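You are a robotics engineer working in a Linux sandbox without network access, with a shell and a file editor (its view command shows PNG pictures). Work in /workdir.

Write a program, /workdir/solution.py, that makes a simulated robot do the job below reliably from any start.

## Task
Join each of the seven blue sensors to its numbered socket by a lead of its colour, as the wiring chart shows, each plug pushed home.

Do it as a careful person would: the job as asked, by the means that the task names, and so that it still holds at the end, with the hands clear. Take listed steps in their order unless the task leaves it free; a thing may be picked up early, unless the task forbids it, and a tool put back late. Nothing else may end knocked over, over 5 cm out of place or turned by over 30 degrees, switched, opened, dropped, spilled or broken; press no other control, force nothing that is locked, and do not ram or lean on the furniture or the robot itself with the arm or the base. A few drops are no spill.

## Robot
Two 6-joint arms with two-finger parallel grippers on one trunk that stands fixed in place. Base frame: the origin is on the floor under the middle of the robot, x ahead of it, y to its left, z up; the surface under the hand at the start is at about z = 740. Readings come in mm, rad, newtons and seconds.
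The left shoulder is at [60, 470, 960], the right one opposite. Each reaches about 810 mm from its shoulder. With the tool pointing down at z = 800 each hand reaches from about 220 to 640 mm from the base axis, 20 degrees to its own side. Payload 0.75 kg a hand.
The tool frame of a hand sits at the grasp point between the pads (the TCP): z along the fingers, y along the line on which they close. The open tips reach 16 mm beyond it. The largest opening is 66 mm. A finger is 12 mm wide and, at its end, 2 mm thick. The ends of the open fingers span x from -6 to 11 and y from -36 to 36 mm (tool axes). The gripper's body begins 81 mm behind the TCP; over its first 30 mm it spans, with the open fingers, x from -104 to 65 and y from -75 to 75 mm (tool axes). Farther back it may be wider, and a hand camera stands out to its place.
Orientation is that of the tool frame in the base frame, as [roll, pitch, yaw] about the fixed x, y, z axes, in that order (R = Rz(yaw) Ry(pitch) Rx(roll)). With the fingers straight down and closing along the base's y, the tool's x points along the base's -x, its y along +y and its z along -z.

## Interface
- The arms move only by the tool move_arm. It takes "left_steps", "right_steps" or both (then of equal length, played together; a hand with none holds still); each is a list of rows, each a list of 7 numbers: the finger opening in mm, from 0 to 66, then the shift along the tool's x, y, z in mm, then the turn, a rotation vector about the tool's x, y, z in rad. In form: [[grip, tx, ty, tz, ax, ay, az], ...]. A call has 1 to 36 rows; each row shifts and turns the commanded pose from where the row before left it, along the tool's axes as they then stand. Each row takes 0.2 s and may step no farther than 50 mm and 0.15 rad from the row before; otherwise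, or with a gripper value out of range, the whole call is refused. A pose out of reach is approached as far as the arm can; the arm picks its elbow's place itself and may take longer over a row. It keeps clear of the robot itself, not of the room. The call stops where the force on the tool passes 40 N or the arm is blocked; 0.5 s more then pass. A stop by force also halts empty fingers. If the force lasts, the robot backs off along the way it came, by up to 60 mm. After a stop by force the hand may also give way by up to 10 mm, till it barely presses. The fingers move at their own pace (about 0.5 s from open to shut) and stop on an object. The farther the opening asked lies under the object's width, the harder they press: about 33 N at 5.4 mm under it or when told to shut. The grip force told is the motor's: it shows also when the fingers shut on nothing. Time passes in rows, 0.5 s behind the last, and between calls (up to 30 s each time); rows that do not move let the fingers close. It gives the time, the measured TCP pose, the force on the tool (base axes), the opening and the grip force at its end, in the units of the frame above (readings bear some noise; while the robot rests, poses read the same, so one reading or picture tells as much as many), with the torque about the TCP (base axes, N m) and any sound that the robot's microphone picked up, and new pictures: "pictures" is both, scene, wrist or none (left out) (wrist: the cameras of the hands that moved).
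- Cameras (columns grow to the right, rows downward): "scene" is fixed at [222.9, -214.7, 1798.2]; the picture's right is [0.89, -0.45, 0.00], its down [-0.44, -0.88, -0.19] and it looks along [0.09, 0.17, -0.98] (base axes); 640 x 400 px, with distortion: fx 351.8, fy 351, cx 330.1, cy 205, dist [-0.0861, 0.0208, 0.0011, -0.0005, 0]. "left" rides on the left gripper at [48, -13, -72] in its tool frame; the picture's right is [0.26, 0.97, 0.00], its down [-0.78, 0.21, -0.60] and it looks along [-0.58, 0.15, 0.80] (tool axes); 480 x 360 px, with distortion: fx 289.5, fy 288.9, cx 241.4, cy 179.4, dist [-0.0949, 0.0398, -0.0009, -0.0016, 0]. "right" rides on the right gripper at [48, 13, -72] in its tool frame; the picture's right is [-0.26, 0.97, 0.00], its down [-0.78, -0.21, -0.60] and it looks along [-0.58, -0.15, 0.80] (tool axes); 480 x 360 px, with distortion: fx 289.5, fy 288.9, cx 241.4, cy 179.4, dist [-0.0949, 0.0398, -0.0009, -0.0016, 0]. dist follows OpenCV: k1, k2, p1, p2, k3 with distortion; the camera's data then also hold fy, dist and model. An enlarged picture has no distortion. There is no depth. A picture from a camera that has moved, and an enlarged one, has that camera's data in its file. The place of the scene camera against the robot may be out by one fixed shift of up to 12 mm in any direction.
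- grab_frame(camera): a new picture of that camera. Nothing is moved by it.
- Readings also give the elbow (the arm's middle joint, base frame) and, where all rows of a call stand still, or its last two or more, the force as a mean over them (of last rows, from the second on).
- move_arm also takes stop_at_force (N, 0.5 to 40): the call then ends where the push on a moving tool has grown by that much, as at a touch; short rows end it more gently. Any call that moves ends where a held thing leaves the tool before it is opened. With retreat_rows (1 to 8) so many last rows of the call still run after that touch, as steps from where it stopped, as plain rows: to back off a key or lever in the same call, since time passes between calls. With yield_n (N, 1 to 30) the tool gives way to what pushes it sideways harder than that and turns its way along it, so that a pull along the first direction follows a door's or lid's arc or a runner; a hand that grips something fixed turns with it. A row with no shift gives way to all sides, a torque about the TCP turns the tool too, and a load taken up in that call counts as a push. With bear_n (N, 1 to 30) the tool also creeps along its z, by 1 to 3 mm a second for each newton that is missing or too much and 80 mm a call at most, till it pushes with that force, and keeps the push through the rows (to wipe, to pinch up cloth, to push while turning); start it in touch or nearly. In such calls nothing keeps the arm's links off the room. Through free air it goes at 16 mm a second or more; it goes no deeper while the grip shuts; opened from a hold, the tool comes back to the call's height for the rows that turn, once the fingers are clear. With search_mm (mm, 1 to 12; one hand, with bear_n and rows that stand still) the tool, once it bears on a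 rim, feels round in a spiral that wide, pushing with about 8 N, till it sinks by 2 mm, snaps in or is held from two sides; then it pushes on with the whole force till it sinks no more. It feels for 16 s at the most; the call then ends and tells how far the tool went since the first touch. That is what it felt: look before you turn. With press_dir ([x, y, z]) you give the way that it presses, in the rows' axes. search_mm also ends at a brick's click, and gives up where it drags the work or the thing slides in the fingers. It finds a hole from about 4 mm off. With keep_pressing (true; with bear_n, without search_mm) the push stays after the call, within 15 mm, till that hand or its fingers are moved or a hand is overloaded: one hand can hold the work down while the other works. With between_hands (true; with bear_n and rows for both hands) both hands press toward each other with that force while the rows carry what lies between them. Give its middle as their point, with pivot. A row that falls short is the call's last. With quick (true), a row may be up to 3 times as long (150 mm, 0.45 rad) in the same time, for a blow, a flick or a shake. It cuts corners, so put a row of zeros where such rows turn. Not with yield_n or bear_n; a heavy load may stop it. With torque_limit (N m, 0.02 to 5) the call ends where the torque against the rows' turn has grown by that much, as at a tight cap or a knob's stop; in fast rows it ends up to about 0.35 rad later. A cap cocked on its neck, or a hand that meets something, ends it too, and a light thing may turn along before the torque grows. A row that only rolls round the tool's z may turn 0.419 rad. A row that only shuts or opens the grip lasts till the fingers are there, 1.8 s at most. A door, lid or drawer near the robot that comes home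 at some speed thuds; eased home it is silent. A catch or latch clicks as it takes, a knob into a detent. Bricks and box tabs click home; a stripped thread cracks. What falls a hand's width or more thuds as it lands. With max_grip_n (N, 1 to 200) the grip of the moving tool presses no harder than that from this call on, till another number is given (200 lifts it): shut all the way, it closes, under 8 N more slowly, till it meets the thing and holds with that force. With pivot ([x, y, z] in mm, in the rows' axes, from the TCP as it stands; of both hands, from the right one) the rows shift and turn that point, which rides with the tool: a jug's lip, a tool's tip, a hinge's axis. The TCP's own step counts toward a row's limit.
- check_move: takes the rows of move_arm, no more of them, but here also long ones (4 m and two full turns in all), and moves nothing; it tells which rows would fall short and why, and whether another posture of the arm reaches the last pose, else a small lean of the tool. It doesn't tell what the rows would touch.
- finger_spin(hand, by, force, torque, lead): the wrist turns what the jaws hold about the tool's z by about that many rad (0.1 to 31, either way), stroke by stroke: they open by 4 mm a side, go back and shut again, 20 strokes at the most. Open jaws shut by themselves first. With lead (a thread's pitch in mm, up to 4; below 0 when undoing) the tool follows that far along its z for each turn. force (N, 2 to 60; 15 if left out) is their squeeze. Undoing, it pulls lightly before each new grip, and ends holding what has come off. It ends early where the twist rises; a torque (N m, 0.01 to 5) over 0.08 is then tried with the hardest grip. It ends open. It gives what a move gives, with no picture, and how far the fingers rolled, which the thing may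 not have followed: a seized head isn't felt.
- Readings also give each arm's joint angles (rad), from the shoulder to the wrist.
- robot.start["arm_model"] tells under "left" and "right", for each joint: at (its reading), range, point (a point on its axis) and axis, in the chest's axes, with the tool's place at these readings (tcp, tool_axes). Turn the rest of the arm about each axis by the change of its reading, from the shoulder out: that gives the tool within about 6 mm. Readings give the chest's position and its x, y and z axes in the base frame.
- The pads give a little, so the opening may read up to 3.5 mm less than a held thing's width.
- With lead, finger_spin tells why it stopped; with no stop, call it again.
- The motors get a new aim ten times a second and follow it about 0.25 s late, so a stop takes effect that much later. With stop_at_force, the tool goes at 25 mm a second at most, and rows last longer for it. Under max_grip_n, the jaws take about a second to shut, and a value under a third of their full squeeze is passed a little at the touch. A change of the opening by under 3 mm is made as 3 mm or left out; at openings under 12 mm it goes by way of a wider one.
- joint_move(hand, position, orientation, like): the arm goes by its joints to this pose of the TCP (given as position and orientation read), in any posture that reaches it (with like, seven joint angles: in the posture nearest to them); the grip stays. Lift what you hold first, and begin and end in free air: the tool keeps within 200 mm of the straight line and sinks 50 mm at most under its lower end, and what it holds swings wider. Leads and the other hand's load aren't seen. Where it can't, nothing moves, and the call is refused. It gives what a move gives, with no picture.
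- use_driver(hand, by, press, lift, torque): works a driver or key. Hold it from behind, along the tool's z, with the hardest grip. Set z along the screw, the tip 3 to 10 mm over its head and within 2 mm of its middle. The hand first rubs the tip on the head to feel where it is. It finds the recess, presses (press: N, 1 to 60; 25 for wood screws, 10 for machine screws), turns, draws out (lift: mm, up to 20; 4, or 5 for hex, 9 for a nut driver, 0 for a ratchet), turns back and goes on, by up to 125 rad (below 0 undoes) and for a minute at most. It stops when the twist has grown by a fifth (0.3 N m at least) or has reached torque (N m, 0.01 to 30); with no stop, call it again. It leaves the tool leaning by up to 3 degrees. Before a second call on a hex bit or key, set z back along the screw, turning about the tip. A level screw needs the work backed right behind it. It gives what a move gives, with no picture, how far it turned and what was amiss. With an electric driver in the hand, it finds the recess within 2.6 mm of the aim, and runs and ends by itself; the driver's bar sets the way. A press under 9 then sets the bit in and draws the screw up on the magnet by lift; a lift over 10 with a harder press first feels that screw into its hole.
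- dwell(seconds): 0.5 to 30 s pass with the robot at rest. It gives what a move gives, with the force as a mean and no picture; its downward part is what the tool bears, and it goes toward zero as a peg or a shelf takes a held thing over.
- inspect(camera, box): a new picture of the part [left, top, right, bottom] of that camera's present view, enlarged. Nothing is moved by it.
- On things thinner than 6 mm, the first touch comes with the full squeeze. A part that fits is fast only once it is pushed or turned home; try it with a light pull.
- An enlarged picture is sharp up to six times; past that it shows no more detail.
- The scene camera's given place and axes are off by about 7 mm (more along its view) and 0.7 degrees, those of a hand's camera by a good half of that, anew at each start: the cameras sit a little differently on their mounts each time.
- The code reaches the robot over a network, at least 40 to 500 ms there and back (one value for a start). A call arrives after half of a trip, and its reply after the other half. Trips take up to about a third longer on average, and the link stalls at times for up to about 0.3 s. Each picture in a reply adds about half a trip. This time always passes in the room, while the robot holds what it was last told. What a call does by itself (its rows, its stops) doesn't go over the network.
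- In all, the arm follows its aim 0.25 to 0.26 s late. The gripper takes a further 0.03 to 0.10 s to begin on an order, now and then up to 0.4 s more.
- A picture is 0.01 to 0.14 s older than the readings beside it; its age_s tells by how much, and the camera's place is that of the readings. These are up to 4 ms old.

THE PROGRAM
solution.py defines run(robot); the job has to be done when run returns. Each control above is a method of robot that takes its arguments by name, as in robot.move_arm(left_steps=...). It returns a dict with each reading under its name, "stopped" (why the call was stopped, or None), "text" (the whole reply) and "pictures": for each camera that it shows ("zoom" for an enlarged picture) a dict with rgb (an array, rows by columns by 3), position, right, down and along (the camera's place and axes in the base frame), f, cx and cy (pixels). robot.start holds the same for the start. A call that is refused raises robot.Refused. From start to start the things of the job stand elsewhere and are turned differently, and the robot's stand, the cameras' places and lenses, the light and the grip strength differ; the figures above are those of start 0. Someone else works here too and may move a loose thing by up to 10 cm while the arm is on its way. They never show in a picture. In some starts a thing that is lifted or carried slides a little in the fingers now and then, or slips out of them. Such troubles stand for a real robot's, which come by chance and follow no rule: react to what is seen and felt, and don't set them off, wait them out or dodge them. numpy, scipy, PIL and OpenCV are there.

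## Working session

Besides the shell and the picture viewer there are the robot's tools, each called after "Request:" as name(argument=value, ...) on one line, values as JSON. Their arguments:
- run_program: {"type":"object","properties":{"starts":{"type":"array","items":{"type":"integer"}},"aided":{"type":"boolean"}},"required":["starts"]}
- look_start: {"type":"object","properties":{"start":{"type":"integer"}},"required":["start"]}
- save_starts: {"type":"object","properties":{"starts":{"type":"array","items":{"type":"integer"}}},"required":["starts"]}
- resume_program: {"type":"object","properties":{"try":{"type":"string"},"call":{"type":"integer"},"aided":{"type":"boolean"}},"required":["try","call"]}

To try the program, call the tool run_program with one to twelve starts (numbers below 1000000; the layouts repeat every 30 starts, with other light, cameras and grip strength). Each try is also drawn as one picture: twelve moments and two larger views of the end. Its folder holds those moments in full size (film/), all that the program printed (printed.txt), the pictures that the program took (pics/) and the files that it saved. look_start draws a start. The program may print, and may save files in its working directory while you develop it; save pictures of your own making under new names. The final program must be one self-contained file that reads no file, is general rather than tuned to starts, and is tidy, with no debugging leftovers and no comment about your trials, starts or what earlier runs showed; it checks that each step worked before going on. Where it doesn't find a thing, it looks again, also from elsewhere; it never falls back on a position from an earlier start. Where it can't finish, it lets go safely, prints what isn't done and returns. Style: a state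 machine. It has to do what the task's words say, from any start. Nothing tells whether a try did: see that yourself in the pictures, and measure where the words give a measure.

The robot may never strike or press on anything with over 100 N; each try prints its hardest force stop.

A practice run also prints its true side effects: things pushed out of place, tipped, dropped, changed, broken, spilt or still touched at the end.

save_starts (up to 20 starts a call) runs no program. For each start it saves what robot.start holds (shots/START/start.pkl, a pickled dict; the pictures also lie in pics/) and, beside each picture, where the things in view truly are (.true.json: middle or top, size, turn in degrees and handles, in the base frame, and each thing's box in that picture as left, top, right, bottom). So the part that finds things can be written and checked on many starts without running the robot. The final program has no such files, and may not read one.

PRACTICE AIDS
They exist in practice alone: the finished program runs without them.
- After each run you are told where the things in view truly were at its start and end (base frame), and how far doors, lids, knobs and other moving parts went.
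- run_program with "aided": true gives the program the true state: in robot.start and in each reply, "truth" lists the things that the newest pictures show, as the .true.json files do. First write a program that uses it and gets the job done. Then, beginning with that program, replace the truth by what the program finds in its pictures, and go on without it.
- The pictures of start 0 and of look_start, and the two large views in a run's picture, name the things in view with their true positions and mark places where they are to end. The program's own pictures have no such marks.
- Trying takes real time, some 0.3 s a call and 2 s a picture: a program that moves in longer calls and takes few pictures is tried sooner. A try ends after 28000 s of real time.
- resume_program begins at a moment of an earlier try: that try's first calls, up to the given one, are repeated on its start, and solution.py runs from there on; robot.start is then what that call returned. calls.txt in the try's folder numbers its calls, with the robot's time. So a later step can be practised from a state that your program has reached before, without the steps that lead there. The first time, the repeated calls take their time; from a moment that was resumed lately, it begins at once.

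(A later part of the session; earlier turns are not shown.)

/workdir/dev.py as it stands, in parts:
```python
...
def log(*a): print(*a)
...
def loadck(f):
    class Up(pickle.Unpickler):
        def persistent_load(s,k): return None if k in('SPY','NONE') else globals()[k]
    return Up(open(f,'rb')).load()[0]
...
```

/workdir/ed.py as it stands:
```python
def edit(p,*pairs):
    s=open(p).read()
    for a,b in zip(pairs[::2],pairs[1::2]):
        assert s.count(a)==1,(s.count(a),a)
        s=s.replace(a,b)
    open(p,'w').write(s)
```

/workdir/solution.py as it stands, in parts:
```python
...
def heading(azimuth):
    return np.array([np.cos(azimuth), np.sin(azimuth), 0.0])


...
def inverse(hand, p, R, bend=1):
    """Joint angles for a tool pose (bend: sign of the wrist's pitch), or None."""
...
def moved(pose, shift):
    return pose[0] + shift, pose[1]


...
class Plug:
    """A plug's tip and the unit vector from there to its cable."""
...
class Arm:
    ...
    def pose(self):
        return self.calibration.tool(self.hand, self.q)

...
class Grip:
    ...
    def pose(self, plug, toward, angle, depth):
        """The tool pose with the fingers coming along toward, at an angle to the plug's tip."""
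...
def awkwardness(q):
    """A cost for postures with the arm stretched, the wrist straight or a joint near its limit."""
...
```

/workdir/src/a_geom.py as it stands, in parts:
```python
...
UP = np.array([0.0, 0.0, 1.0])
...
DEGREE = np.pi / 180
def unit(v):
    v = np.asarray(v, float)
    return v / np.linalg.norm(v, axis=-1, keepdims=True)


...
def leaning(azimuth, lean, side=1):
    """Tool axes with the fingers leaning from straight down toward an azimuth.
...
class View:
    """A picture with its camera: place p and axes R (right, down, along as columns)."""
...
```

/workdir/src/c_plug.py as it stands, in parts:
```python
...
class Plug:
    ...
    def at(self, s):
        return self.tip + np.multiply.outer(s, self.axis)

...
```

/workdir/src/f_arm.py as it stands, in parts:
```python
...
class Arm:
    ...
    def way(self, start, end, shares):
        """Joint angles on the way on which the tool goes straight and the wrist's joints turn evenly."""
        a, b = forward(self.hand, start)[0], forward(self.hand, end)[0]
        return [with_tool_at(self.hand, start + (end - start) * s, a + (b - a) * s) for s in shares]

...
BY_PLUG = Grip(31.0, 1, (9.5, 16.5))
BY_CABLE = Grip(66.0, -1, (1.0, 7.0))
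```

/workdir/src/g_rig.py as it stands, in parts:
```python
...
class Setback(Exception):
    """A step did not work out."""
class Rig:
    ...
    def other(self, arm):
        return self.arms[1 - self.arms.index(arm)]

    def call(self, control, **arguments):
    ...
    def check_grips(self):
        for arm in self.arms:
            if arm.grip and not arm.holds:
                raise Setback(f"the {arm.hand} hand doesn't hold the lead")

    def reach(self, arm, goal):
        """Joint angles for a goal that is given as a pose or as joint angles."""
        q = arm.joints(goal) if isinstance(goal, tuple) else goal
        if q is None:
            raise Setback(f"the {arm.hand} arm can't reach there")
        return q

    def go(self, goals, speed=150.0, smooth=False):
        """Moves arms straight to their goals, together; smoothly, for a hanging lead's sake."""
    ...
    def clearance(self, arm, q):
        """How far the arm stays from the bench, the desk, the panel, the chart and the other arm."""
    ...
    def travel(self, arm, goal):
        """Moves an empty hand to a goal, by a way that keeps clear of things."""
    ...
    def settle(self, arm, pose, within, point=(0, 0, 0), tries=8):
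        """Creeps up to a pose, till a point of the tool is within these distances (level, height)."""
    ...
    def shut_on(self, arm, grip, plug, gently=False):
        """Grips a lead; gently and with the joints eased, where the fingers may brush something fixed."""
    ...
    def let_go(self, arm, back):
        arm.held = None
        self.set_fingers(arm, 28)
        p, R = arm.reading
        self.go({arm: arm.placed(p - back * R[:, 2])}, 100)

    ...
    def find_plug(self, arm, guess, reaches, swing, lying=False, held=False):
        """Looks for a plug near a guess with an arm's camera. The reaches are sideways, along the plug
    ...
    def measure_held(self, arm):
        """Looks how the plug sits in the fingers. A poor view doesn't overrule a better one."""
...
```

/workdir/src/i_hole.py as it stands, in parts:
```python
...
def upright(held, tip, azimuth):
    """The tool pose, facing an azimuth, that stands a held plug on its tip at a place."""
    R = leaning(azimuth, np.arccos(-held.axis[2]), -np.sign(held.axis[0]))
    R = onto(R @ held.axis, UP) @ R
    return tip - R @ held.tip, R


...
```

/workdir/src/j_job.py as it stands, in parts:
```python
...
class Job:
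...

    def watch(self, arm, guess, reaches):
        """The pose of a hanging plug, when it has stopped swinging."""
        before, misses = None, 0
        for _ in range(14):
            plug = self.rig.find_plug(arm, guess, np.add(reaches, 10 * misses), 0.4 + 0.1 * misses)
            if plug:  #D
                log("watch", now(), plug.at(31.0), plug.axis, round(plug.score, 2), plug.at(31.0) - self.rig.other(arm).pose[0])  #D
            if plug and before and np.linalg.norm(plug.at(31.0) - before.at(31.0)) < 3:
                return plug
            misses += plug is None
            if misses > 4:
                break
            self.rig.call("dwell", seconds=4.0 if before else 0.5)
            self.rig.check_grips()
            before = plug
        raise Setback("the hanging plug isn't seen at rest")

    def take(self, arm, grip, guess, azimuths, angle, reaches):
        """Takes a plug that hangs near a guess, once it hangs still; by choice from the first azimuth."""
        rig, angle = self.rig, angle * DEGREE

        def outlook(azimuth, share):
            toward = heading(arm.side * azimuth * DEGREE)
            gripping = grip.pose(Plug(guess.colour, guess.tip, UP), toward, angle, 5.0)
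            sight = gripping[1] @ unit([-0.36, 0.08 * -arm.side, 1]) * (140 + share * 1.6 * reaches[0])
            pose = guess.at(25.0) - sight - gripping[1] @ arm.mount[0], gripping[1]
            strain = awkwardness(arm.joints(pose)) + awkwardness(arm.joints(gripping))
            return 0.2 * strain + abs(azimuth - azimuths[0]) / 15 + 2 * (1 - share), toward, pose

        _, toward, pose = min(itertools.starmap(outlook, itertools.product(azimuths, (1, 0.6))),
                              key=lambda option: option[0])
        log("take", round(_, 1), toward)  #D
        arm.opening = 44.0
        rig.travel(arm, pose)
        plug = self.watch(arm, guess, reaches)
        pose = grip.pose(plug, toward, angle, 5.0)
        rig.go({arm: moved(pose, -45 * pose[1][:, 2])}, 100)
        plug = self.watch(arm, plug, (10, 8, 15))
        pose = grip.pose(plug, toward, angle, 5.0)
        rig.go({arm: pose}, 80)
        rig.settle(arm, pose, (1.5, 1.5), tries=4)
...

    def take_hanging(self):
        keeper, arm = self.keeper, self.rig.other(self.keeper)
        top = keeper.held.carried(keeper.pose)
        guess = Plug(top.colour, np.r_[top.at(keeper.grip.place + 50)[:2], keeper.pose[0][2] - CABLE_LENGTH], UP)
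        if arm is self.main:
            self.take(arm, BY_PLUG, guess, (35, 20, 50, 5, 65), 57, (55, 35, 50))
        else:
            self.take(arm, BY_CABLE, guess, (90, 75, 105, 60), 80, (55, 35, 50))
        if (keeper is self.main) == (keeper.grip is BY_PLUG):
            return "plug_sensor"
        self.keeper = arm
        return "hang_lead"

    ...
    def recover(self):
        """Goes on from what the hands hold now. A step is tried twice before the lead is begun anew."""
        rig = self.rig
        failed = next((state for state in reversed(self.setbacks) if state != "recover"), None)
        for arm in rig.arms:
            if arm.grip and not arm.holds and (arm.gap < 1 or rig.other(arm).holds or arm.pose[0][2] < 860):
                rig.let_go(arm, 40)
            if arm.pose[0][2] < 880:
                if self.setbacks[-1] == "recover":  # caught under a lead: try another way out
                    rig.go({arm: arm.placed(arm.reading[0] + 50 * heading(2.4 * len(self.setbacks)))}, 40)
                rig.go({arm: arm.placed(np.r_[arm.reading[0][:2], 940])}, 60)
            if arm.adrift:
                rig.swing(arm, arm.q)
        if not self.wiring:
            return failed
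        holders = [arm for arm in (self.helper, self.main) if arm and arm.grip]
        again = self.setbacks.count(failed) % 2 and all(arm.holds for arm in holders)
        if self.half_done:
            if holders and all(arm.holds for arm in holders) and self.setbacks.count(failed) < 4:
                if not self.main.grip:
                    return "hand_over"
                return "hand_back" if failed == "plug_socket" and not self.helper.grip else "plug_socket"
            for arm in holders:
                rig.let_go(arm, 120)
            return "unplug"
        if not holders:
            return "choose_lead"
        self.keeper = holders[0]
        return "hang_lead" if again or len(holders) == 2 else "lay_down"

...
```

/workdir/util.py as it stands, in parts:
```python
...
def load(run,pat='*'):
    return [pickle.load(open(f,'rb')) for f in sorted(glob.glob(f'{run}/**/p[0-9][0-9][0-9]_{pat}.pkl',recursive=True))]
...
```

View /workdir/v/b.png

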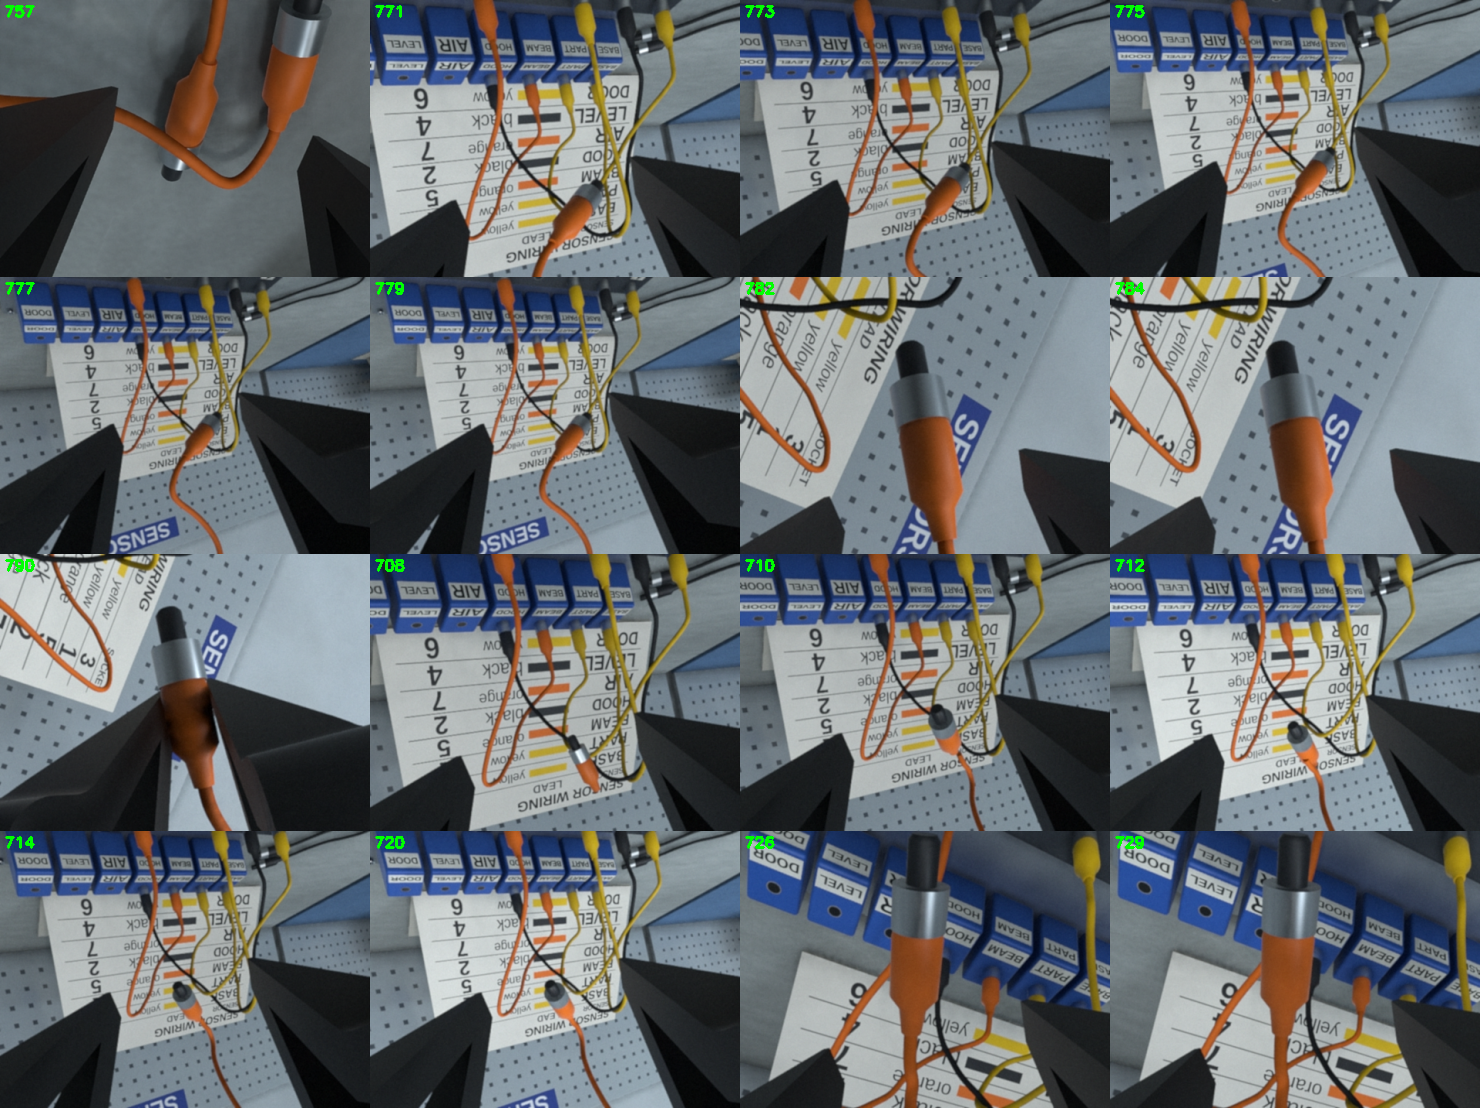

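```bash
cd /workdir && cat > t31.py <<'E'
import glob,re,sys,numpy as np
rows=[]
for f in sorted(glob.glob('runs/0[67]*_start*/log.txt')):
    s=int(re.search(r'start(\d+)',f)[1]); state=None; first=False; ch=''
    for l in open(f):
        if l.startswith('CHOSE'): ch=' '.join(l.split()[1:3]+[w for w in l.split()[3:10] if w in('left','right','31.0','66.0','yellow','orange','black')])
        if l.startswith('=='): state=l.split()[1]; first=True
        if l.startswith('watch') and state=='take_hanging' and first:
            v=[np.array(x.split(),float) for x in re.findall(r'\[([^\]]*)\]',l)]
            first=False; rows.append((f[5:-8],s%30,np.degrees(np.arccos(min(v[1][2],1))),v[2],v[1],ch))
t=np.array([r[2] for r in rows]); print(len(t),np.percentile(t,[50,75,90,95,99]))
z=np.array([r[3][2] for r in rows]); print(np.percentile(z,[0,1,5,50,95,99,100]))
for r in sorted(rows,key=lambda r:(r[1],r[0])):
    if r[2]>24 or r[3][2]>-300: print(r[0],'L',r[1],round(r[2]),r[3].round(),r[4],r[5])
E
python3 t31.py
```

```text
635 [ 0.          0.         18.19487234 24.49464847 36.86989765]
[-462.7   -348.594 -345.13  -324.4   -313.4   -301.012 -255.8  ]
061_start240 L 0 26 [ -71.   -4. -327.] [-0.24  0.36  0.9 ] 3 right left 66.0 black
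061_start240 L 0 26 [  61.   -3. -319.] [ 0.25 -0.35  0.9 ] 0 left left 31.0 yellow
064_start241 L 1 27 [ -60.   13. -328.] [-0.04 -0.46  0.89] 4 right left 31.0 orange
069_start301 L 1 26 [ -68.    1. -330.] [ 0.06 -0.42  0.9 ] 4 right left 31.0 orange
060_start215 L 5 35 [  37.   -2. -300.] [-0.57  0.09  0.82] 4 right left 66.0 orange
061_start215 L 5 39 [  33.    7. -302.] [-0.62 -0.12  0.78] 4 right left 66.0 orange
061_start215 L 5 27 [  16.  -43. -315.] [-0.44  0.06  0.89] 4 right left 66.0 orange
064_start245 L 5 27 [ -68.    9. -329.] [-0.03 -0.45  0.89] 2 right left 31.0 orange
064_start245 L 5 41 [ -47.   -3. -314.] [ 0.64 -0.07  0.76] 4 right left 31.0 orange
064_start245 L 5 43 [ -45.   -2. -314.] [ 0.68 -0.08  0.73] 4 right left 31.0 orange
064_start245 L 5 41 [ -39.   11. -314.] [ 0.62 -0.22  0.75] 4 right left 31.0 orange
064_start245 L 5 30 [ -52.  -18. -335.] [0.48 0.04 0.87] 4 right left 31.0 orange
064_start245 L 5 40 [  10.   -1. -352.] [-0.02  0.64  0.77] 6 right left 31.0 yellow
066_start245 L 5 37 [  34.   -1. -302.] [-0.6   0.06  0.8 ] 4 right left 66.0 orange
066_start275 L 5 35 [  37.    3. -299.] [-0.57 -0.09  0.82] 4 right left 66.0 orange
069_start305 L 5 31 [  36.  -28. -297.] [-0.39  0.34  0.86] 4 right left 66.0 orange
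060_start216 L 6 24 [ -75.  -10. -342.] [-0.35  0.21  0.91] 5 right right 66.0 black
064_start247 L 7 35 [ -70.    1. -328.] [-0.11 -0.56  0.82] 1 right left 31.0 yellow
069_start307 L 7 36 [ -66.    2. -327.] [-0.1  -0.57  0.81] 1 right left 31.0 yellow
060_start219 L 9 59 [ -60.   11. -307.] [-0.67 -0.54  0.52] 5 right left 66.0 black
070_start311 L 11 24 [ -69.   13. -329.] [-0.06 -0.4   0.91] 5 right left 31.0 black
070_start311 L 11 24 [ -70.   13. -328.] [-0.06 -0.4   0.91] 5 right left 31.0 black
060_start225 L 15 27 [ -64.   20. -321.] [-0.1  -0.44  0.89] 5 right left 31.0 black
070_start319 L 19 30 [ -67.    2. -328.] [-0.03 -0.49  0.87] 2 right left 31.0 orange
070_start319 L 19 28 [ -64.   21. -316.] [-0.07 -0.47  0.88] 4 right left 31.0 orange
061_start231 L 21 35 [  54.    0. -321.] [-0.29 -0.49  0.82] 4 right left 66.0 orange
061_start231 L 21 23 [ -34.   55. -256.] [-0.31 -0.22  0.92] 6 right right 31.0 yellow
066_start261 L 21 37 [ -59.  -34. -331.] [0.21 0.56 0.8 ] 4 right left 31.0 orange
066_start261 L 21 30 [ -51.    3. -313.] [-0.16 -0.46  0.87] 4 right left 31.0 orange
070_start321 L 21 35 [  53.  -11. -319.] [-0.35 -0.46  0.82] 4 right left 66.0 orange
071_start351 L 21 36 [ -58.  -42. -328.] [-0.16  0.57  0.81] 2 left left 31.0 orange
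061_start233 L 23 28 [  51.    4. -310.] [ 0.34 -0.34  0.88] 2 left left 31.0 orange
061_start233 L 23 0 [  32.  -41. -291.] [-0.02 -0.    1.  ] 5 right left 66.0 black
070_start323 L 23 0 [ -59.  -38. -268.] [ 0.04 -0.03  1.  ] 5 right left 31.0 black
061_start235 L 25 27 [  35.    3. -316.] [0.06 0.45 0.89] 6 right left 66.0 yellow
071_start327 L 27 28 [ -53.   -6. -336.] [-0.08  0.47  0.88] 0 left right 31.0 yellow
061_start238 L 28 22 [ -21.   32. -297.] [0.01 0.36 0.93] 4 right left 66.0 orange
```

```bash
cd /workdir && cat dev.py | head -60; cat mk; cat ev; cat sm2; cat > t32.py <<'E'
from dev import *
import solution as S
def joints(hand,pose):
    q=S.inverse(hand,*pose)
    return q if q is not None and (q>S.JOINT_LOW+.02).all() and (q<S.JOINT_HIGH-.02).all() else None
hand='right';side=1
for grip,angle,name in((S.BY_PLUG,57,'plug'),(S.BY_CABLE,80,'cable')):
  for x in (265,365):
    print(name,x)
    azs=list(range(-40,125,15)); print(' '*16,*[f'{a:5d}' for a in azs])
    for tilt,way in((0,'-'),(45,'side+'),(45,'side-'),(25,'away'),(45,'away'),(15,'toward')):
        out=[]
        for az in azs:
            t=S.heading(az*S.DEGREE); sd=np.cross(S.UP,t); d={'-':t,'side+':sd,'side-':-sd,'away':-t,'toward':t}[way]
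            ax=np.cos(tilt*S.DEGREE)*S.UP+np.sin(tilt*S.DEGREE)*d
            p=S.Plug('',np.array([x,0,1000.])-80*ax,ax); pose=grip.pose(p,t,angle*S.DEGREE,5.)
            c=max(S.awkwardness(joints(hand,S.moved(pose,-b*pose[1][:,2]))) for b in (0,45))
            out.append(f'{c:5.1f}')
        print(f'{tilt:3d} {way:12s}',*out)
E
python3 t32.py
```

```text
import glob,pickle,sys,json,time
import os
for _f in sorted(glob.glob(os.environ.get('SRC','src')+'/[a-w]_*.py')): exec(compile(open(_f).read(),_f,'exec'))
from util import sheet
np.set_printoptions(precision=2,suppress=True,linewidth=200)
def lv(f):
    t=pickle.load(open(f,'rb')); v=View.__new__(View); v.__dict__=t[2]; v.name=f.split('/')[-1][1:-4]; v.cam=t[1]
    if v.rgb.ndim<3: v.rgb=cv2.imdecode(v.rgb,1)
    if t[3] is not None: v.panel=Panel(t[3]['p'],t[3]['yaw'])
    return v
def views(run,*pats):
    run=sorted(glob.glob('runs/'+run+'*'))[-1]
    return [lv(f) for f in sorted(f for p in pats for f in glob.glob(f'{run}/p[0-9][0-9][0-9]*_{p}.pkl'))]
def canvas(v,k=2): return cv2.resize(v.rgb[:,:,::-1],None,fx=k,fy=k,interpolation=cv2.INTER_CUBIC)
def dots(im,px,k=2,col=(0,0,255),r=1):
    for u in np.reshape(px,(-1,2)):
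        if np.isfinite(u).all() and abs(u).max()<5000: cv2.circle(im,tuple(((u+.5)*k*8-4).astype(int).tolist()),r*8,col,-1,cv2.LINE_AA,3)
def drawplug(im,v,p,k=2,col=(0,0,255)): dots(im,v.project(plug_edges(p,v.p)[0]),k,col)
def jac(h,q):
    a=forward(h,q); return np.stack([pose_change(a,forward(h,q+s))/1e-5 for s in 1e-5*np.eye(6)],1)
def plane(x,y,z,res):
    X,Y=np.meshgrid(np.arange(x[1],x[0],-res),np.arange(y[1],y[0],-res),indexing='ij'); return np.stack([X,Y,np.full(X.shape,float(z))],-1)
S19=[31,34,35,37,41,43,47,48,51,55,56,57]

def log(*a): print(*a)
def keep(*a): pass
def mkplug(t): return t and Plug(*t)
class JView:
    def __init__(s,f,py):
        s.rgb=np.ascontiguousarray(cv2.imread(f)[::-1,::-1].transpose(1,0,2)[:,:,::-1]); s.low=np.array([170,py-540.]); s.size=np.array(s.rgb.shape[1::-1]); s.p=np.array([222.,-215,1798])
    def project(s,P): return P[...,:2]-s.low
def jsurvey(f):
    import re
    L=open(f.rsplit('/',1)[0]+'/log.txt').read(); py=float(re.search(r'panel \[\s*(\S+)\s+(\S+)',L)[2]); v=JView(f,py)
    return Survey([v],v.low,v.low+v.size)
def loadck(f):
    class Up(pickle.Unpickler):
        def persistent_load(s,k): return None if k in('SPY','NONE') else globals()[k]
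    return Up(open(f,'rb')).load()[0]
def rsurvey(d,i):
    job=loadck(sorted(glob.glob(d+'/c*_choose_lead.ck'))[i]); groups=[[]]; last=-9
    for f in sorted(glob.glob(d+'/pics/*_zoom.json'),key=lambda f:int(f.split('/')[-1].split('_')[0])):
        k=int(f.split('/')[-1].split('_')[0]); j=json.load(open(f))
        if np.linalg.norm(np.array(j['position'])-job.rig.scene.p)<40 and 2.6<j['f']/job.rig.scene.f[0]<3.1:
            if k>last+2: groups.append([])
            last=k; j['file']=f[:-4]+'png'; groups[-1].append(j)
    vs=[]
    for j in [g for g in groups if len(g)>=5][i]:
        j['rgb']=cv2.imread(j['file'])[:,:,::-1].copy(); v=View(j); v.p,v.R=job.rig.scene.p,job.rig.scene.R; vs.append(v)
    y=job.rig.panel.p[1]; return job,Survey(vs,np.array([170,y-540]),np.array([750,y+540]))
#!/bin/bash
# mk [0|1] [RUN CALL]: dev build; mk final: clean build
if [ "$1" = final ]; then cat src/[a-w]_*.py | grep -v '  #D$' > solution.py; else
R=""; if [ -n "$2" ]; then f=$(ls runs/$2*/c$(printf %04d $3)_*.ck | tail -1); echo $f; R=$(base64 -w0 $f); fi
(cat src/[a-z]_*.py src/zz_*.py 2>/dev/null; echo "FULL=${1:-1}"; echo "RESUME='$R'") > solution.py; fi
python3 -m py_compile solution.py && wc -l solution.py
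#!/bin/bash
# ev RUN_startS 'awk range' : event log
awk "${2:-1}" runs/$1/log.txt | grep -E "^(==|SETBACK|CHOSE|survey|leads|NOTE|shut|take |   p[0-9]+$)" | awk '/^SETBACK/{s=$0; sub(/\(stopped.*one\)/,"",s); getline; print s, $0; next} /^   p/{next} /^NOTE.*stopped in/{next} {print}' | cut -c1-${3:-150}
#!/usr/bin/env python3
# sm2 RUN: one line per start: sensor, pecks/force at snap for each plug, setbacks
import sys,glob
for d in sorted(glob.glob(f'runs/{sys.argv[1]}*')):
    print(d[5:].replace('_start','/'),end=':'); n=0; f=''; st=''
    for l in open(d+'/log.txt'):
        w=l.split()
        if not w: continue
        if w[0]=='CHOSE': print(f' s{w[1]}'+(f'(c{float(w[3]):.0f})' if float(w[3])>4 else ''),end=' ')
        elif w[0]=='==' : t='#'+w[2].split('#')[1]; st=w[1]; print({'unplug':'UNPLUG ','lay_down':'LAY ','hand_back':'BACK ','give_up':'GIVEUP '}.get(st,''),end='')
        elif w[0]=='peck': n+=1
        elif w[0]=='push': f=w[1]
        elif w[0]=='shut' and st.startswith('plug'): print('R',end='')
        elif w[0]=='SEATED': print((f'{n}p' if n>1 else '')+f,end=','); n=0
        elif w[0]=='SETBACK': print(f'\n   !{st}{t} '+' '.join(w[1:]).split('|')[0].split('(')[0][:36],end=' ')
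        elif w[0]=='NOTE' and 'stopped in' not in l: print('{'+' '.join(w[1:])[:70]+'}',end=' ')
        elif 'Error' in w[0]: print(f'\n   EXC {st} {t}',' '.join(w)[:130],end='')
    print()
plug 265
                   -40   -25   -10     5    20    35    50    65    80    95   110
  0 -              inf   0.0   0.0   0.0   0.0   0.0   1.6  10.1   2.6   0.0   0.0
 45 side+          inf   inf   0.1   0.0   0.0   0.0   0.0   0.0   1.3   1.5   inf
 45 side-          0.0   0.0   0.0   0.0   inf   1.1   1.8   0.0   0.0   0.0   0.0
 25 away           inf   0.0   0.0   0.0   0.0   0.0   0.0   inf   0.0   0.0   0.0
 45 away           inf   0.0   0.0   0.0   0.0   0.0   0.3   inf   0.8   0.0   0.0
 15 toward         inf   0.0   0.0   0.0   0.0   0.0   0.3   1.7   0.5   0.0   0.0
plug 365
                   -40   -25   -10     5    20    35    50    65    80    95   110
  0 -              inf   0.3   0.0   0.0   0.0   0.4   6.5   5.9   0.2   0.0   0.0
 45 side+          inf   inf   0.5   0.0   0.0   0.0   0.0   1.0   4.7   inf   0.0
 45 side-          0.0   0.0   0.0   0.0   inf   inf   0.8   0.0   0.0   0.0   0.0
 25 away           inf   0.0   0.0   0.0   0.0   0.0   0.3   0.1   0.0   0.0   0.0
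 45 away           inf   0.2   0.0   0.0   0.0   0.0   inf   1.7   0.0   0.0   0.0
 15 toward         inf   0.7   0.0   0.0   0.0   0.0   0.6   0.5   0.0   0.0   0.0
cable 265
                   -40   -25   -10     5    20    35    50    65    80    95   110
  0 -              inf   0.1   0.0   0.0   0.0   0.0   0.0   inf   0.0   0.0   0.0
 45 side+          inf   1.6   0.0   0.0   0.0   0.0   0.0   0.0   0.0   0.0   0.0
 45 side-          inf   0.0   0.0   0.0   0.0   0.0   0.0   0.3   0.0   0.0   0.0
 25 away           inf   0.2   0.0   0.0   0.0   0.0   0.0   inf   0.0   0.0   0.0
 45 away           inf   inf   0.1   0.0   0.0   0.0   0.0   inf   0.0   0.0   0.0
 15 toward         inf   0.2   0.0   0.0   0.0   0.0   0.5   5.3   1.1   0.0   0.0
cable 365
                   -40   -25   -10     5    20    35    50    65    80    95   110
  0 -              inf   0.3   0.0   0.0   0.0   0.0   0.0   0.0   0.0   0.0   0.0
 45 side+          inf   2.6   0.0   0.0   0.0   0.0   0.0   inf   0.0   0.0   0.0
 45 side-          inf   0.0   0.0   0.0   0.0   0.0   inf   0.0   0.0   0.0   0.0
 25 away           inf   0.6   0.0   0.0   0.0   0.0   0.2   0.1   0.0   0.0   0.0
 45 away           inf   inf   0.0   0.0   0.0   0.0   1.0   0.6   0.0   0.0   0.0
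 15 toward         inf   0.6   0.0   0.0   0.0   0.1   4.2   3.8   0.0   0.0   0.0
```

```bash
cd /workdir && cat > t33.py <<'E'
from dev import *
job=loadck(sorted(glob.glob('runs/071_start351/c*_choose_lead.ck'))[4]); rig=job.rig; arm=rig.arms[1]
for n in (516,683,696,726,771,782,790):
    j=json.load(open(f'runs/072_start411/pics/{n}_zoom.json')); j['rgb']=np.zeros((360,480,3),np.uint8); v=View(j)
    R=v.R@arm.mount[1].T; p=v.p-R@arm.mount[0]; print(n,p.round(),R[:,2],inverse('right',p,R))
held=Plug("", [27, 0, 27], [-0.82, 0, -0.57])
for s in (0,4,6):
  for d,f in (([-190,-50,180],60),([-25,-120,180],85)):
    print(s,arm.joints(upright(held,rig.panel.holes[7+s]+d,f*DEGREE)))
for az in range(-25,111,15):
    t=heading(az*DEGREE); sd=np.cross(UP,t); o=[]
    for d,tilt in ((t,0),(sd,45),(-sd,45),(-t,30)):
        ax=np.cos(tilt*DEGREE)*UP+np.sin(tilt*DEGREE)*d; p=Plug('',np.array([300,0,1000.])-80*ax,ax)
        o.append(inverse('right',*BY_PLUG.pose(p,t,57*DEGREE,5.))[3:])
    print(az,*o)
print()
print(arm.joints((np.array([320,100,1200.]),leaning(90*DEGREE,80*DEGREE,-1))),arm.joints((np.array([300,-30,930.]),leaning(90*DEGREE,80*DEGREE,-1))))
for az in range(-25,111,15):
    t=heading(az*DEGREE); sd=np.cross(UP,t); o=[]
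    for d,tilt in ((t,0),(sd,45),(-sd,45),(-t,30)):
        ax=np.cos(tilt*DEGREE)*UP+np.sin(tilt*DEGREE)*d; p=Plug('',np.array([300,0,1000.])-80*ax,ax)
        o.append(inverse('right',*BY_CABLE.pose(p,t,80*DEGREE,5.))[3:])
    print(az,*o)
E
python3 t33.py; sed -n 1,60p src/i_hole.py
```

```text
516 [174. -84. 978.] [ 0.67  0.47 -0.57] [ 1.64 -0.05  2.22 -1.26  0.83  1.92]
683 [181. -94. 980.] [ 0.67  0.47 -0.57] [ 1.62 -0.08  2.26 -1.27  0.82  1.91]
696 [ 306.   -3. 1037.] [ 0.45 -0.1  -0.89] [ 1.26  0.57  0.88 -0.48  1.63  0.54]
726 [ 305.   -6. 1020.] [ 0.45  0.11 -0.89] [ 1.23  0.39  1.24 -0.42  1.26  0.65]
771 [174. -83. 975.] [ 0.68  0.47 -0.57] [ 1.64 -0.03  2.22 -1.26  0.84  1.91]
782 [249. -38. 963.] [0.88 0.48 0.05] [ 1.53  0.43  2.16 -2.07  1.34 -2.85]
790 [274. -23. 966.] [0.89 0.45 0.08] [ 1.47  0.48  2.07 -2.1   1.34 -2.84]
0 [ 1.24  0.45  1.38 -0.4   0.38  0.51]
0 [ 0.74  0.65  1.04  0.87  0.82 -1.13]
4 [ 1.07 -0.05  2.09 -0.1   0.13  0.13]
4 [ 0.44  0.29  1.63  1.1   0.94 -1.6 ]
6 [ 0.89 -0.29  2.34  0.77  0.17 -0.83]
6 [ 0.24  0.2   1.76  1.1   1.08 -1.75]
-25 [-0.95  1.68  1.9 ] [-1.07  2.19  1.02] [-1.25  1.31  2.78] [-1.4   1.82  2.01]
-10 [-1.02  1.4   1.89] [-1.05  1.87  1.13] [-1.39  1.05  2.83] [-1.5   1.58  2.14]
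5 [-1.12  1.14  1.86] [-1.13  1.6   1.15] [-1.59  0.79  2.91] [-1.67  1.37  2.27]
20 [-1.24  0.86  1.83] [-1.25  1.33  1.16] [-1.94  0.53  3.09] [-1.93  1.18  2.43]
35 [-1.41  0.58  1.8 ] [-1.42  1.06  1.19] [-2.65  0.33 -2.67] [-2.27  1.02  2.63]
50 [-1.66  0.28  1.85] [-1.65  0.79  1.25] [ 2.53  0.36 -1.77] [-2.71  0.92  2.89]
65 [ 2.51  0.07 -2.54] [-2.03  0.52  1.43] [ 1.91  0.59 -1.36] [ 3.07  0.89 -3.1 ]
80 [ 1.57  0.36 -1.82] [-2.8   0.32  1.99] [ 1.58  0.87 -1.22] [ 2.58  0.94 -2.81]
95 [ 1.36  0.66 -1.81] [2.39 0.37 2.87] [ 1.36  1.14 -1.18] [ 2.17  1.06 -2.57]
110 [ 1.21  0.94 -1.84] [ 1.82  0.6  -3.02] [ 1.21  1.4  -1.16] [ 1.85  1.23 -2.38]

[0.93 0.35 1.16 1.25 0.66 1.88] [0.76 0.4  2.11 2.16 1.   0.51]
-25 [-1.3   1.84 -1.22] [-1.33  1.97 -2.05] [-1.38  1.73 -0.4 ] [-1.75  1.99 -1.16]
-10 [-1.37  1.58 -1.1 ] [-1.37  1.71 -1.9 ] [-1.48  1.49 -0.27] [-1.81  1.83 -0.94]
5 [-1.52  1.33 -1.  ] [-1.49  1.47 -1.79] [-1.65  1.26 -0.15] [-1.96  1.69 -0.74]
20 [-1.75  1.1  -0.87] [-1.69  1.23 -1.68] [-1.92  1.04  0.01] [-2.18  1.57 -0.54]
35 [-2.08  0.88 -0.69] [-1.98  1.02 -1.52] [-2.3   0.85  0.25] [-2.47  1.5  -0.35]
50 [-2.58  0.71 -0.38] [-2.41  0.83 -1.27] [-2.84  0.74  0.6 ] [-2.82  1.46 -0.16]
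65 [3.05 0.66 0.06] [-2.98  0.73 -0.9 ] [2.81 0.75 1.01] [3.09 1.46 0.02]
80 [2.42 0.75 0.48] [ 2.68  0.76 -0.49] [2.28 0.88 1.35] [2.72 1.47 0.21]
95 [1.98 0.94 0.75] [ 2.18  0.9  -0.17] [1.89 1.07 1.57] [2.39 1.52 0.4 ]
110 [1.68 1.16 0.91] [1.83 1.1  0.04] [1.63 1.3  1.71] [2.11 1.6  0.6 ]


# ---------------------------------------------------------------- plugging and unplugging

TIP_BIAS = 1.7  # a held plug's tip lies this much farther from the hand than its outline suggests
DETENT, SEATED = 7.0, 11.0  # how deep the tip goes till it meets the catch, and till it is home


def upright(held, tip, azimuth):
    """The tool pose, facing an azimuth, that stands a held plug on its tip at a place."""
    R = leaning(azimuth, np.arccos(-held.axis[2]), -np.sign(held.axis[0]))
    R = onto(R @ held.axis, UP) @ R
    return tip - R @ held.tip, R


class HoleWork:
    """The work of one hand at one hole of the panel, coming from an azimuth. The escort gives the other
    hand's goal for each distance by which the plug is short of the hole."""

    def __init__(self, rig, arm, hole, azimuth, escort):
        self.rig, self.arm, self.hole, self.azimuth, self.escort = rig, arm, hole, azimuth, escort
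        self.place, self.ahead = rig.panel.holes[hole], heading(azimuth)
        self.touching = None  # the told pose at which the plug's tip is level with the hole's rim
        self.middle = None  # where the hole's middle was felt, from where it was seen

    def aim(self):
        """Looks where the hole lies for the arm as it now stands."""
        if view := self.rig.sight(self.arm):
            p, R = self.arm.camera
            self.place = p + R @ ((self.rig.panel.holes[self.hole] - view.p) @ view.R)

    def miss(self, along=0.0):
        """How far a point of the held plug is from where it would be with the tip at the hole."""
        return self.arm.held.carried(self.arm.pose).at(along) - along * UP - self.place + TIP_BIAS * self.ahead

    @property
    def depth(self):
        return -self.miss()[2]

    def over(self, height, back):
        return upright(self.arm.held, self.place + height * UP - back * self.ahead, self.azimuth)

    def hover(self, height, back=0.0, speed=100):
        self.rig.go({self.arm: self.over(height, back), **self.escort(back)}, speed)

    def check_held(self):
        """Makes sure that the plug lies so in the fingers that it can be pushed home. For the push
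        the wrist is aimed lower than it goes, so it needs room over the desk."""
        rig, arm = self.rig, self.arm
        rig.measure_held(arm)
        held = arm.held
        free, angle = ([11, 0, 16] - held.tip) @ held.axis, np.arccos(-held.axis[2]) / DEGREE
        if held.score < 0.3 or free < SEATED + 0.5 or not 38 < angle < 76 or held.axis[0] > 0:
            raise Setback("the plug has shifted in the fingers")
        home = rig.reach(arm, self.over(-SEATED, 0))
        middles, radii = arm.balls(home)
        log("  room", round(rig.clearance(arm, home)), round((box_distance(middles, *DESK) - radii).min()))  #D
        if rig.clearance(arm, home) < -4 or (box_distance(middles, *DESK) - radii).min() < 17:
            raise Setback("the plug has turned so in the fingers that the hand has no room")
```

```bash
cd /workdir && cp -r src old/src072 && python3 - <<'E'
from ed import edit
s=open('src/h_pick.py').read()
s+='''

# ---------------------------------------------------------------- taking a hanging lead

STAND_OFF = 45.0  # from this far behind its grip a hand takes a last look at a hanging plug


class Catch:
    """A way to take a hanging lead: the fingers come from an azimuth, at an angle to the plug (degrees)."""

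    def __init__(self, arm, grip, azimuth, angle):
        self.arm, self.grip, self.azimuth, self.angle = arm, grip, azimuth, angle
        self.toward = heading(arm.side * azimuth * DEGREE)

    def pose(self, plug, back=0.0):
        p, R = self.grip.pose(plug, self.toward, self.angle * DEGREE, 5.0)
        return p - back * R[:, 2], R

    def outlook(self, plug, distance):
        """The pose from which the hand camera sees the plug between the fingers."""
        R = self.pose(plug)[1]
        return plug.at(25.0) - R @ (distance * unit([-0.36, -0.08 * self.arm.side, 1]) + self.arm.mount[0]), R

    def cost(self, rig, plug):
        """A kinked lead hangs with its plug tilted. The hand that follows the tilt must not come down
        along the cable, nor need a full turn of the wrist later, which would wind the lead round it."""
        before, q = (self.arm.joints(self.pose(plug, back)) for back in (STAND_OFF, 0))
        if before is None or q is None:
            return np.inf
        steep = max(0.7 - self.pose(plug)[1][:, 2] @ self.toward, 0)
        wound = max(abs(q[3] + q[5] - np.pi * (self.grip is BY_CABLE)) - 1.5, 0)
        return (0.2 * (awkwardness(before) + awkwardness(q)) + 3 * max(abs(q - before).max() - 0.4, 0)
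                + 150 * steep ** 2 + 10 * wound + 0.05 * max(10 - rig.clearance(self.arm, q), 0) ** 2)
'''
open('src/h_pick.py','w').write(s)
s=open('src/j_job.py').read()
a=s.index('    def watch(self'); b=s.index('    def take_hanging')
s=s[:a]+'''    def watch(self, arm, guess, reaches):
        """The pose of a hanging plug, when it has stopped swinging, or None."""
        before, misses = None, 0
        for _ in range(14):
            plug = self.rig.find_plug(arm, guess, reaches + misses * np.array([10, 15, 10]), 0.4 + 0.35 * misses)
            if plug:  #D
                log("watch", now(), plug.at(31.0), plug.axis, round(plug.score, 2), plug.at(31.0) - self.rig.other(arm).pose[0])  #D
            if plug and before and np.linalg.norm(plug.at(31.0) - before.at(31.0)) < 3:
                return plug
            misses += plug is None
            if misses > 4:
                break
            self.rig.call("dwell", seconds=4.0 if before else 0.5)
            self.rig.check_grips()
            before = plug
        return None

    def spot(self, catches, guess, reaches):
        """Looks for a hanging plug; from other sides, if need be. Returns it with the catch it was seen from."""
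        arm, first, upright_guess = catches[0].arm, catches[0].azimuth, Plug(guess.colour, guess.tip, UP)

        def outlook(catch, share):
            pose = catch.outlook(upright_guess, 140 + share * 1.6 * reaches[0])
            strain = awkwardness(arm.joints(pose)) + awkwardness(arm.joints(catch.pose(upright_guess)))
            return 0.2 * strain + abs(catch.azimuth - first) / 15 + 2 * (1 - share), catch, pose

        options = [outlook(catch, share) for catch in catches for share in (1, 0.6)]
        while options := [option for option in options if np.isfinite(option[0])]:
            _, catch, pose = min(options, key=lambda option: option[0])
            log("take", round(_, 1), catch.azimuth)  #D
            self.rig.travel(arm, pose)
            if plug := self.watch(arm, guess, reaches):
                return plug, catch
            options = [option for option in options if abs(option[1].azimuth - catch.azimuth) > 50]
        return None, None

    def take(self, arm, grip, guess, azimuths, angle, reaches):
        """Takes a plug that hangs near a guess, once it hangs still; by choice from the first azimuth."""
        rig, catches = self.rig, [Catch(arm, grip, azimuth, angle) for azimuth in azimuths]
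        arm.opening = 44.0
        plug, catch = self.spot(catches, guess, reaches)
        near = False
        for _ in range(6):
            if not plug:
                raise Setback("the hanging plug isn't seen at rest")
            if near and catch.cost(rig, plug) < 6:
                rig.go({arm: catch.pose(plug)}, 80)
                rig.settle(arm, catch.pose(plug), (1.5, 1.5), tries=4)
                rig.shut_on(arm, grip, plug)
                return rig.measure_held(arm)
            catch = min(catches, key=lambda way: way.cost(rig, plug) + abs(way.azimuth - catch.azimuth) / 15)
            log("take", "plan", catch.azimuth, *[f"{c.azimuth}:{c.cost(rig, plug):.1f}" for c in catches])  #D
            q = rig.reach(arm, catch.pose(plug, STAND_OFF))
            near = abs(q - arm.q).max() < 0.9
            if near:
                rig.go({arm: q}, 100)
            else:
                rig.travel(arm, catch.outlook(plug, 175))
            plug = self.watch(arm, plug, (10, 8, 15) if near else (25, 20, 30))
        raise Setback("the plug hangs so that it can't be taken")

'''+s[b:]
open('src/j_job.py','w').write(s)
edit('src/j_job.py','(35, 20, 50, 5, 65), 57','(35, 20, 50, 5, 65, -10, 80, -25, 95, 110), 57',
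 '(90, 75, 105, 60), 80','(90, 75, 105, 60, 120, 30, -25), 80',
 '''        self.keeper = holders[0]
''','''        if failed == "hang_lead" and len(holders) == 2:  # the lead may be taut between the hands
            rig.let_go(holders.pop(), 120)
        self.keeper = holders[0]
''')
E
cat > t34.py <<'E'
from dev import *
import re
# catch costs on logged first and last watches of earlier runs
res=[]
for d in sorted(glob.glob('runs/07[01]_start*'))+sorted(glob.glob('runs/069_start*')):
    lines=open(d+'/log.txt').read().split('\n'); state=None; ws=[]; ck=None
    for l in lines+['== end t0#0']:
        if l.startswith('=='):
            if state in('take_hanging','hand_over') and ws:
                n=l.split('#')[1]; f=glob.glob(f'{d}/c{int(n):04d}_{l.split()[1]}.ck')
                if f and l.split()[1]!='recover':
                    try: job=loadck(f[0])
                    except Exception as e: print('x',d,e); break
                    rig=job.rig; j0=loadck(ck); arm=[a for a in rig.arms if a.hand==(j0.main.hand if state=='hand_over' else j0.rig.other(j0.keeper).hand)][0]
                    grip=arm.grip; az=np.degrees(np.arctan2(tw[1],tw[0]))*arm.side
                    ang=55 if state=='hand_over' else 57 if grip is BY_PLUG else 80
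                    azs=(20,35,50) if state=='hand_over' else (35,20,50,5,65,-10,80,-25,95,110) if grip is BY_PLUG else (90,75,105,60,120,30,-25)
                    az=min(azs,key=lambda a:abs(a-az)); o=[]
                    for m,ax in (ws[1],ws[-1]):
                        p=Plug('',m-31*unit(ax),ax); cs={a:Catch(arm,grip,a,ang).cost(rig,p) for a in azs}
                        o+= [cs[az],min(azs,key=lambda a:cs[a]+abs(a-az)/15)]
                    res.append((d[5:],state,ang,az,*o,rig.clearance(arm,arm.q),ax))
            state=l.split()[1]; ws=[]; ck=(glob.glob(f"{d}/c{int(l.split('#')[1]):04d}_{state}.ck") or [None])[0]
        if l.startswith('take '): tw=np.array(re.findall(r'\[([^\]]*)\]',l)[0].split(),float)
        if l.startswith('watch'): ws.append([np.array(x.split(),float) for x in re.findall(r'\[([^\]]*)\]',l)][:2])
for ang in (55,57,80):
    r=[x for x in res if x[2]==ang]; print(ang,len(r),'cost',np.percentile([x[6] for x in r],[50,90,99,100]),'clear',np.percentile([x[8] for x in r],[0,5,50]),'changed',sum(x[5]!=x[3] for x in r))
for x in res:
    if x[6]>2.5 or x[5]!=x[3]: print(*[round(v,1) if isinstance(v,float) else v for v in x])
E
python3 t34.py
```

```text
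55 253 cost [0.   0.   0.07 0.24] clear [28.82 30.49 35.38] changed 0
57 174 cost [0.01 0.13 0.41 1.38] clear [ 49.41  96.61 121.19] changed 0
80 90 cost [0.   0.   0.13 0.23] clear [ 73.59  82.34 116.03] changed 0
```

```bash
cd /workdir && ./mk 0
```

```text
2188 solution.py
```

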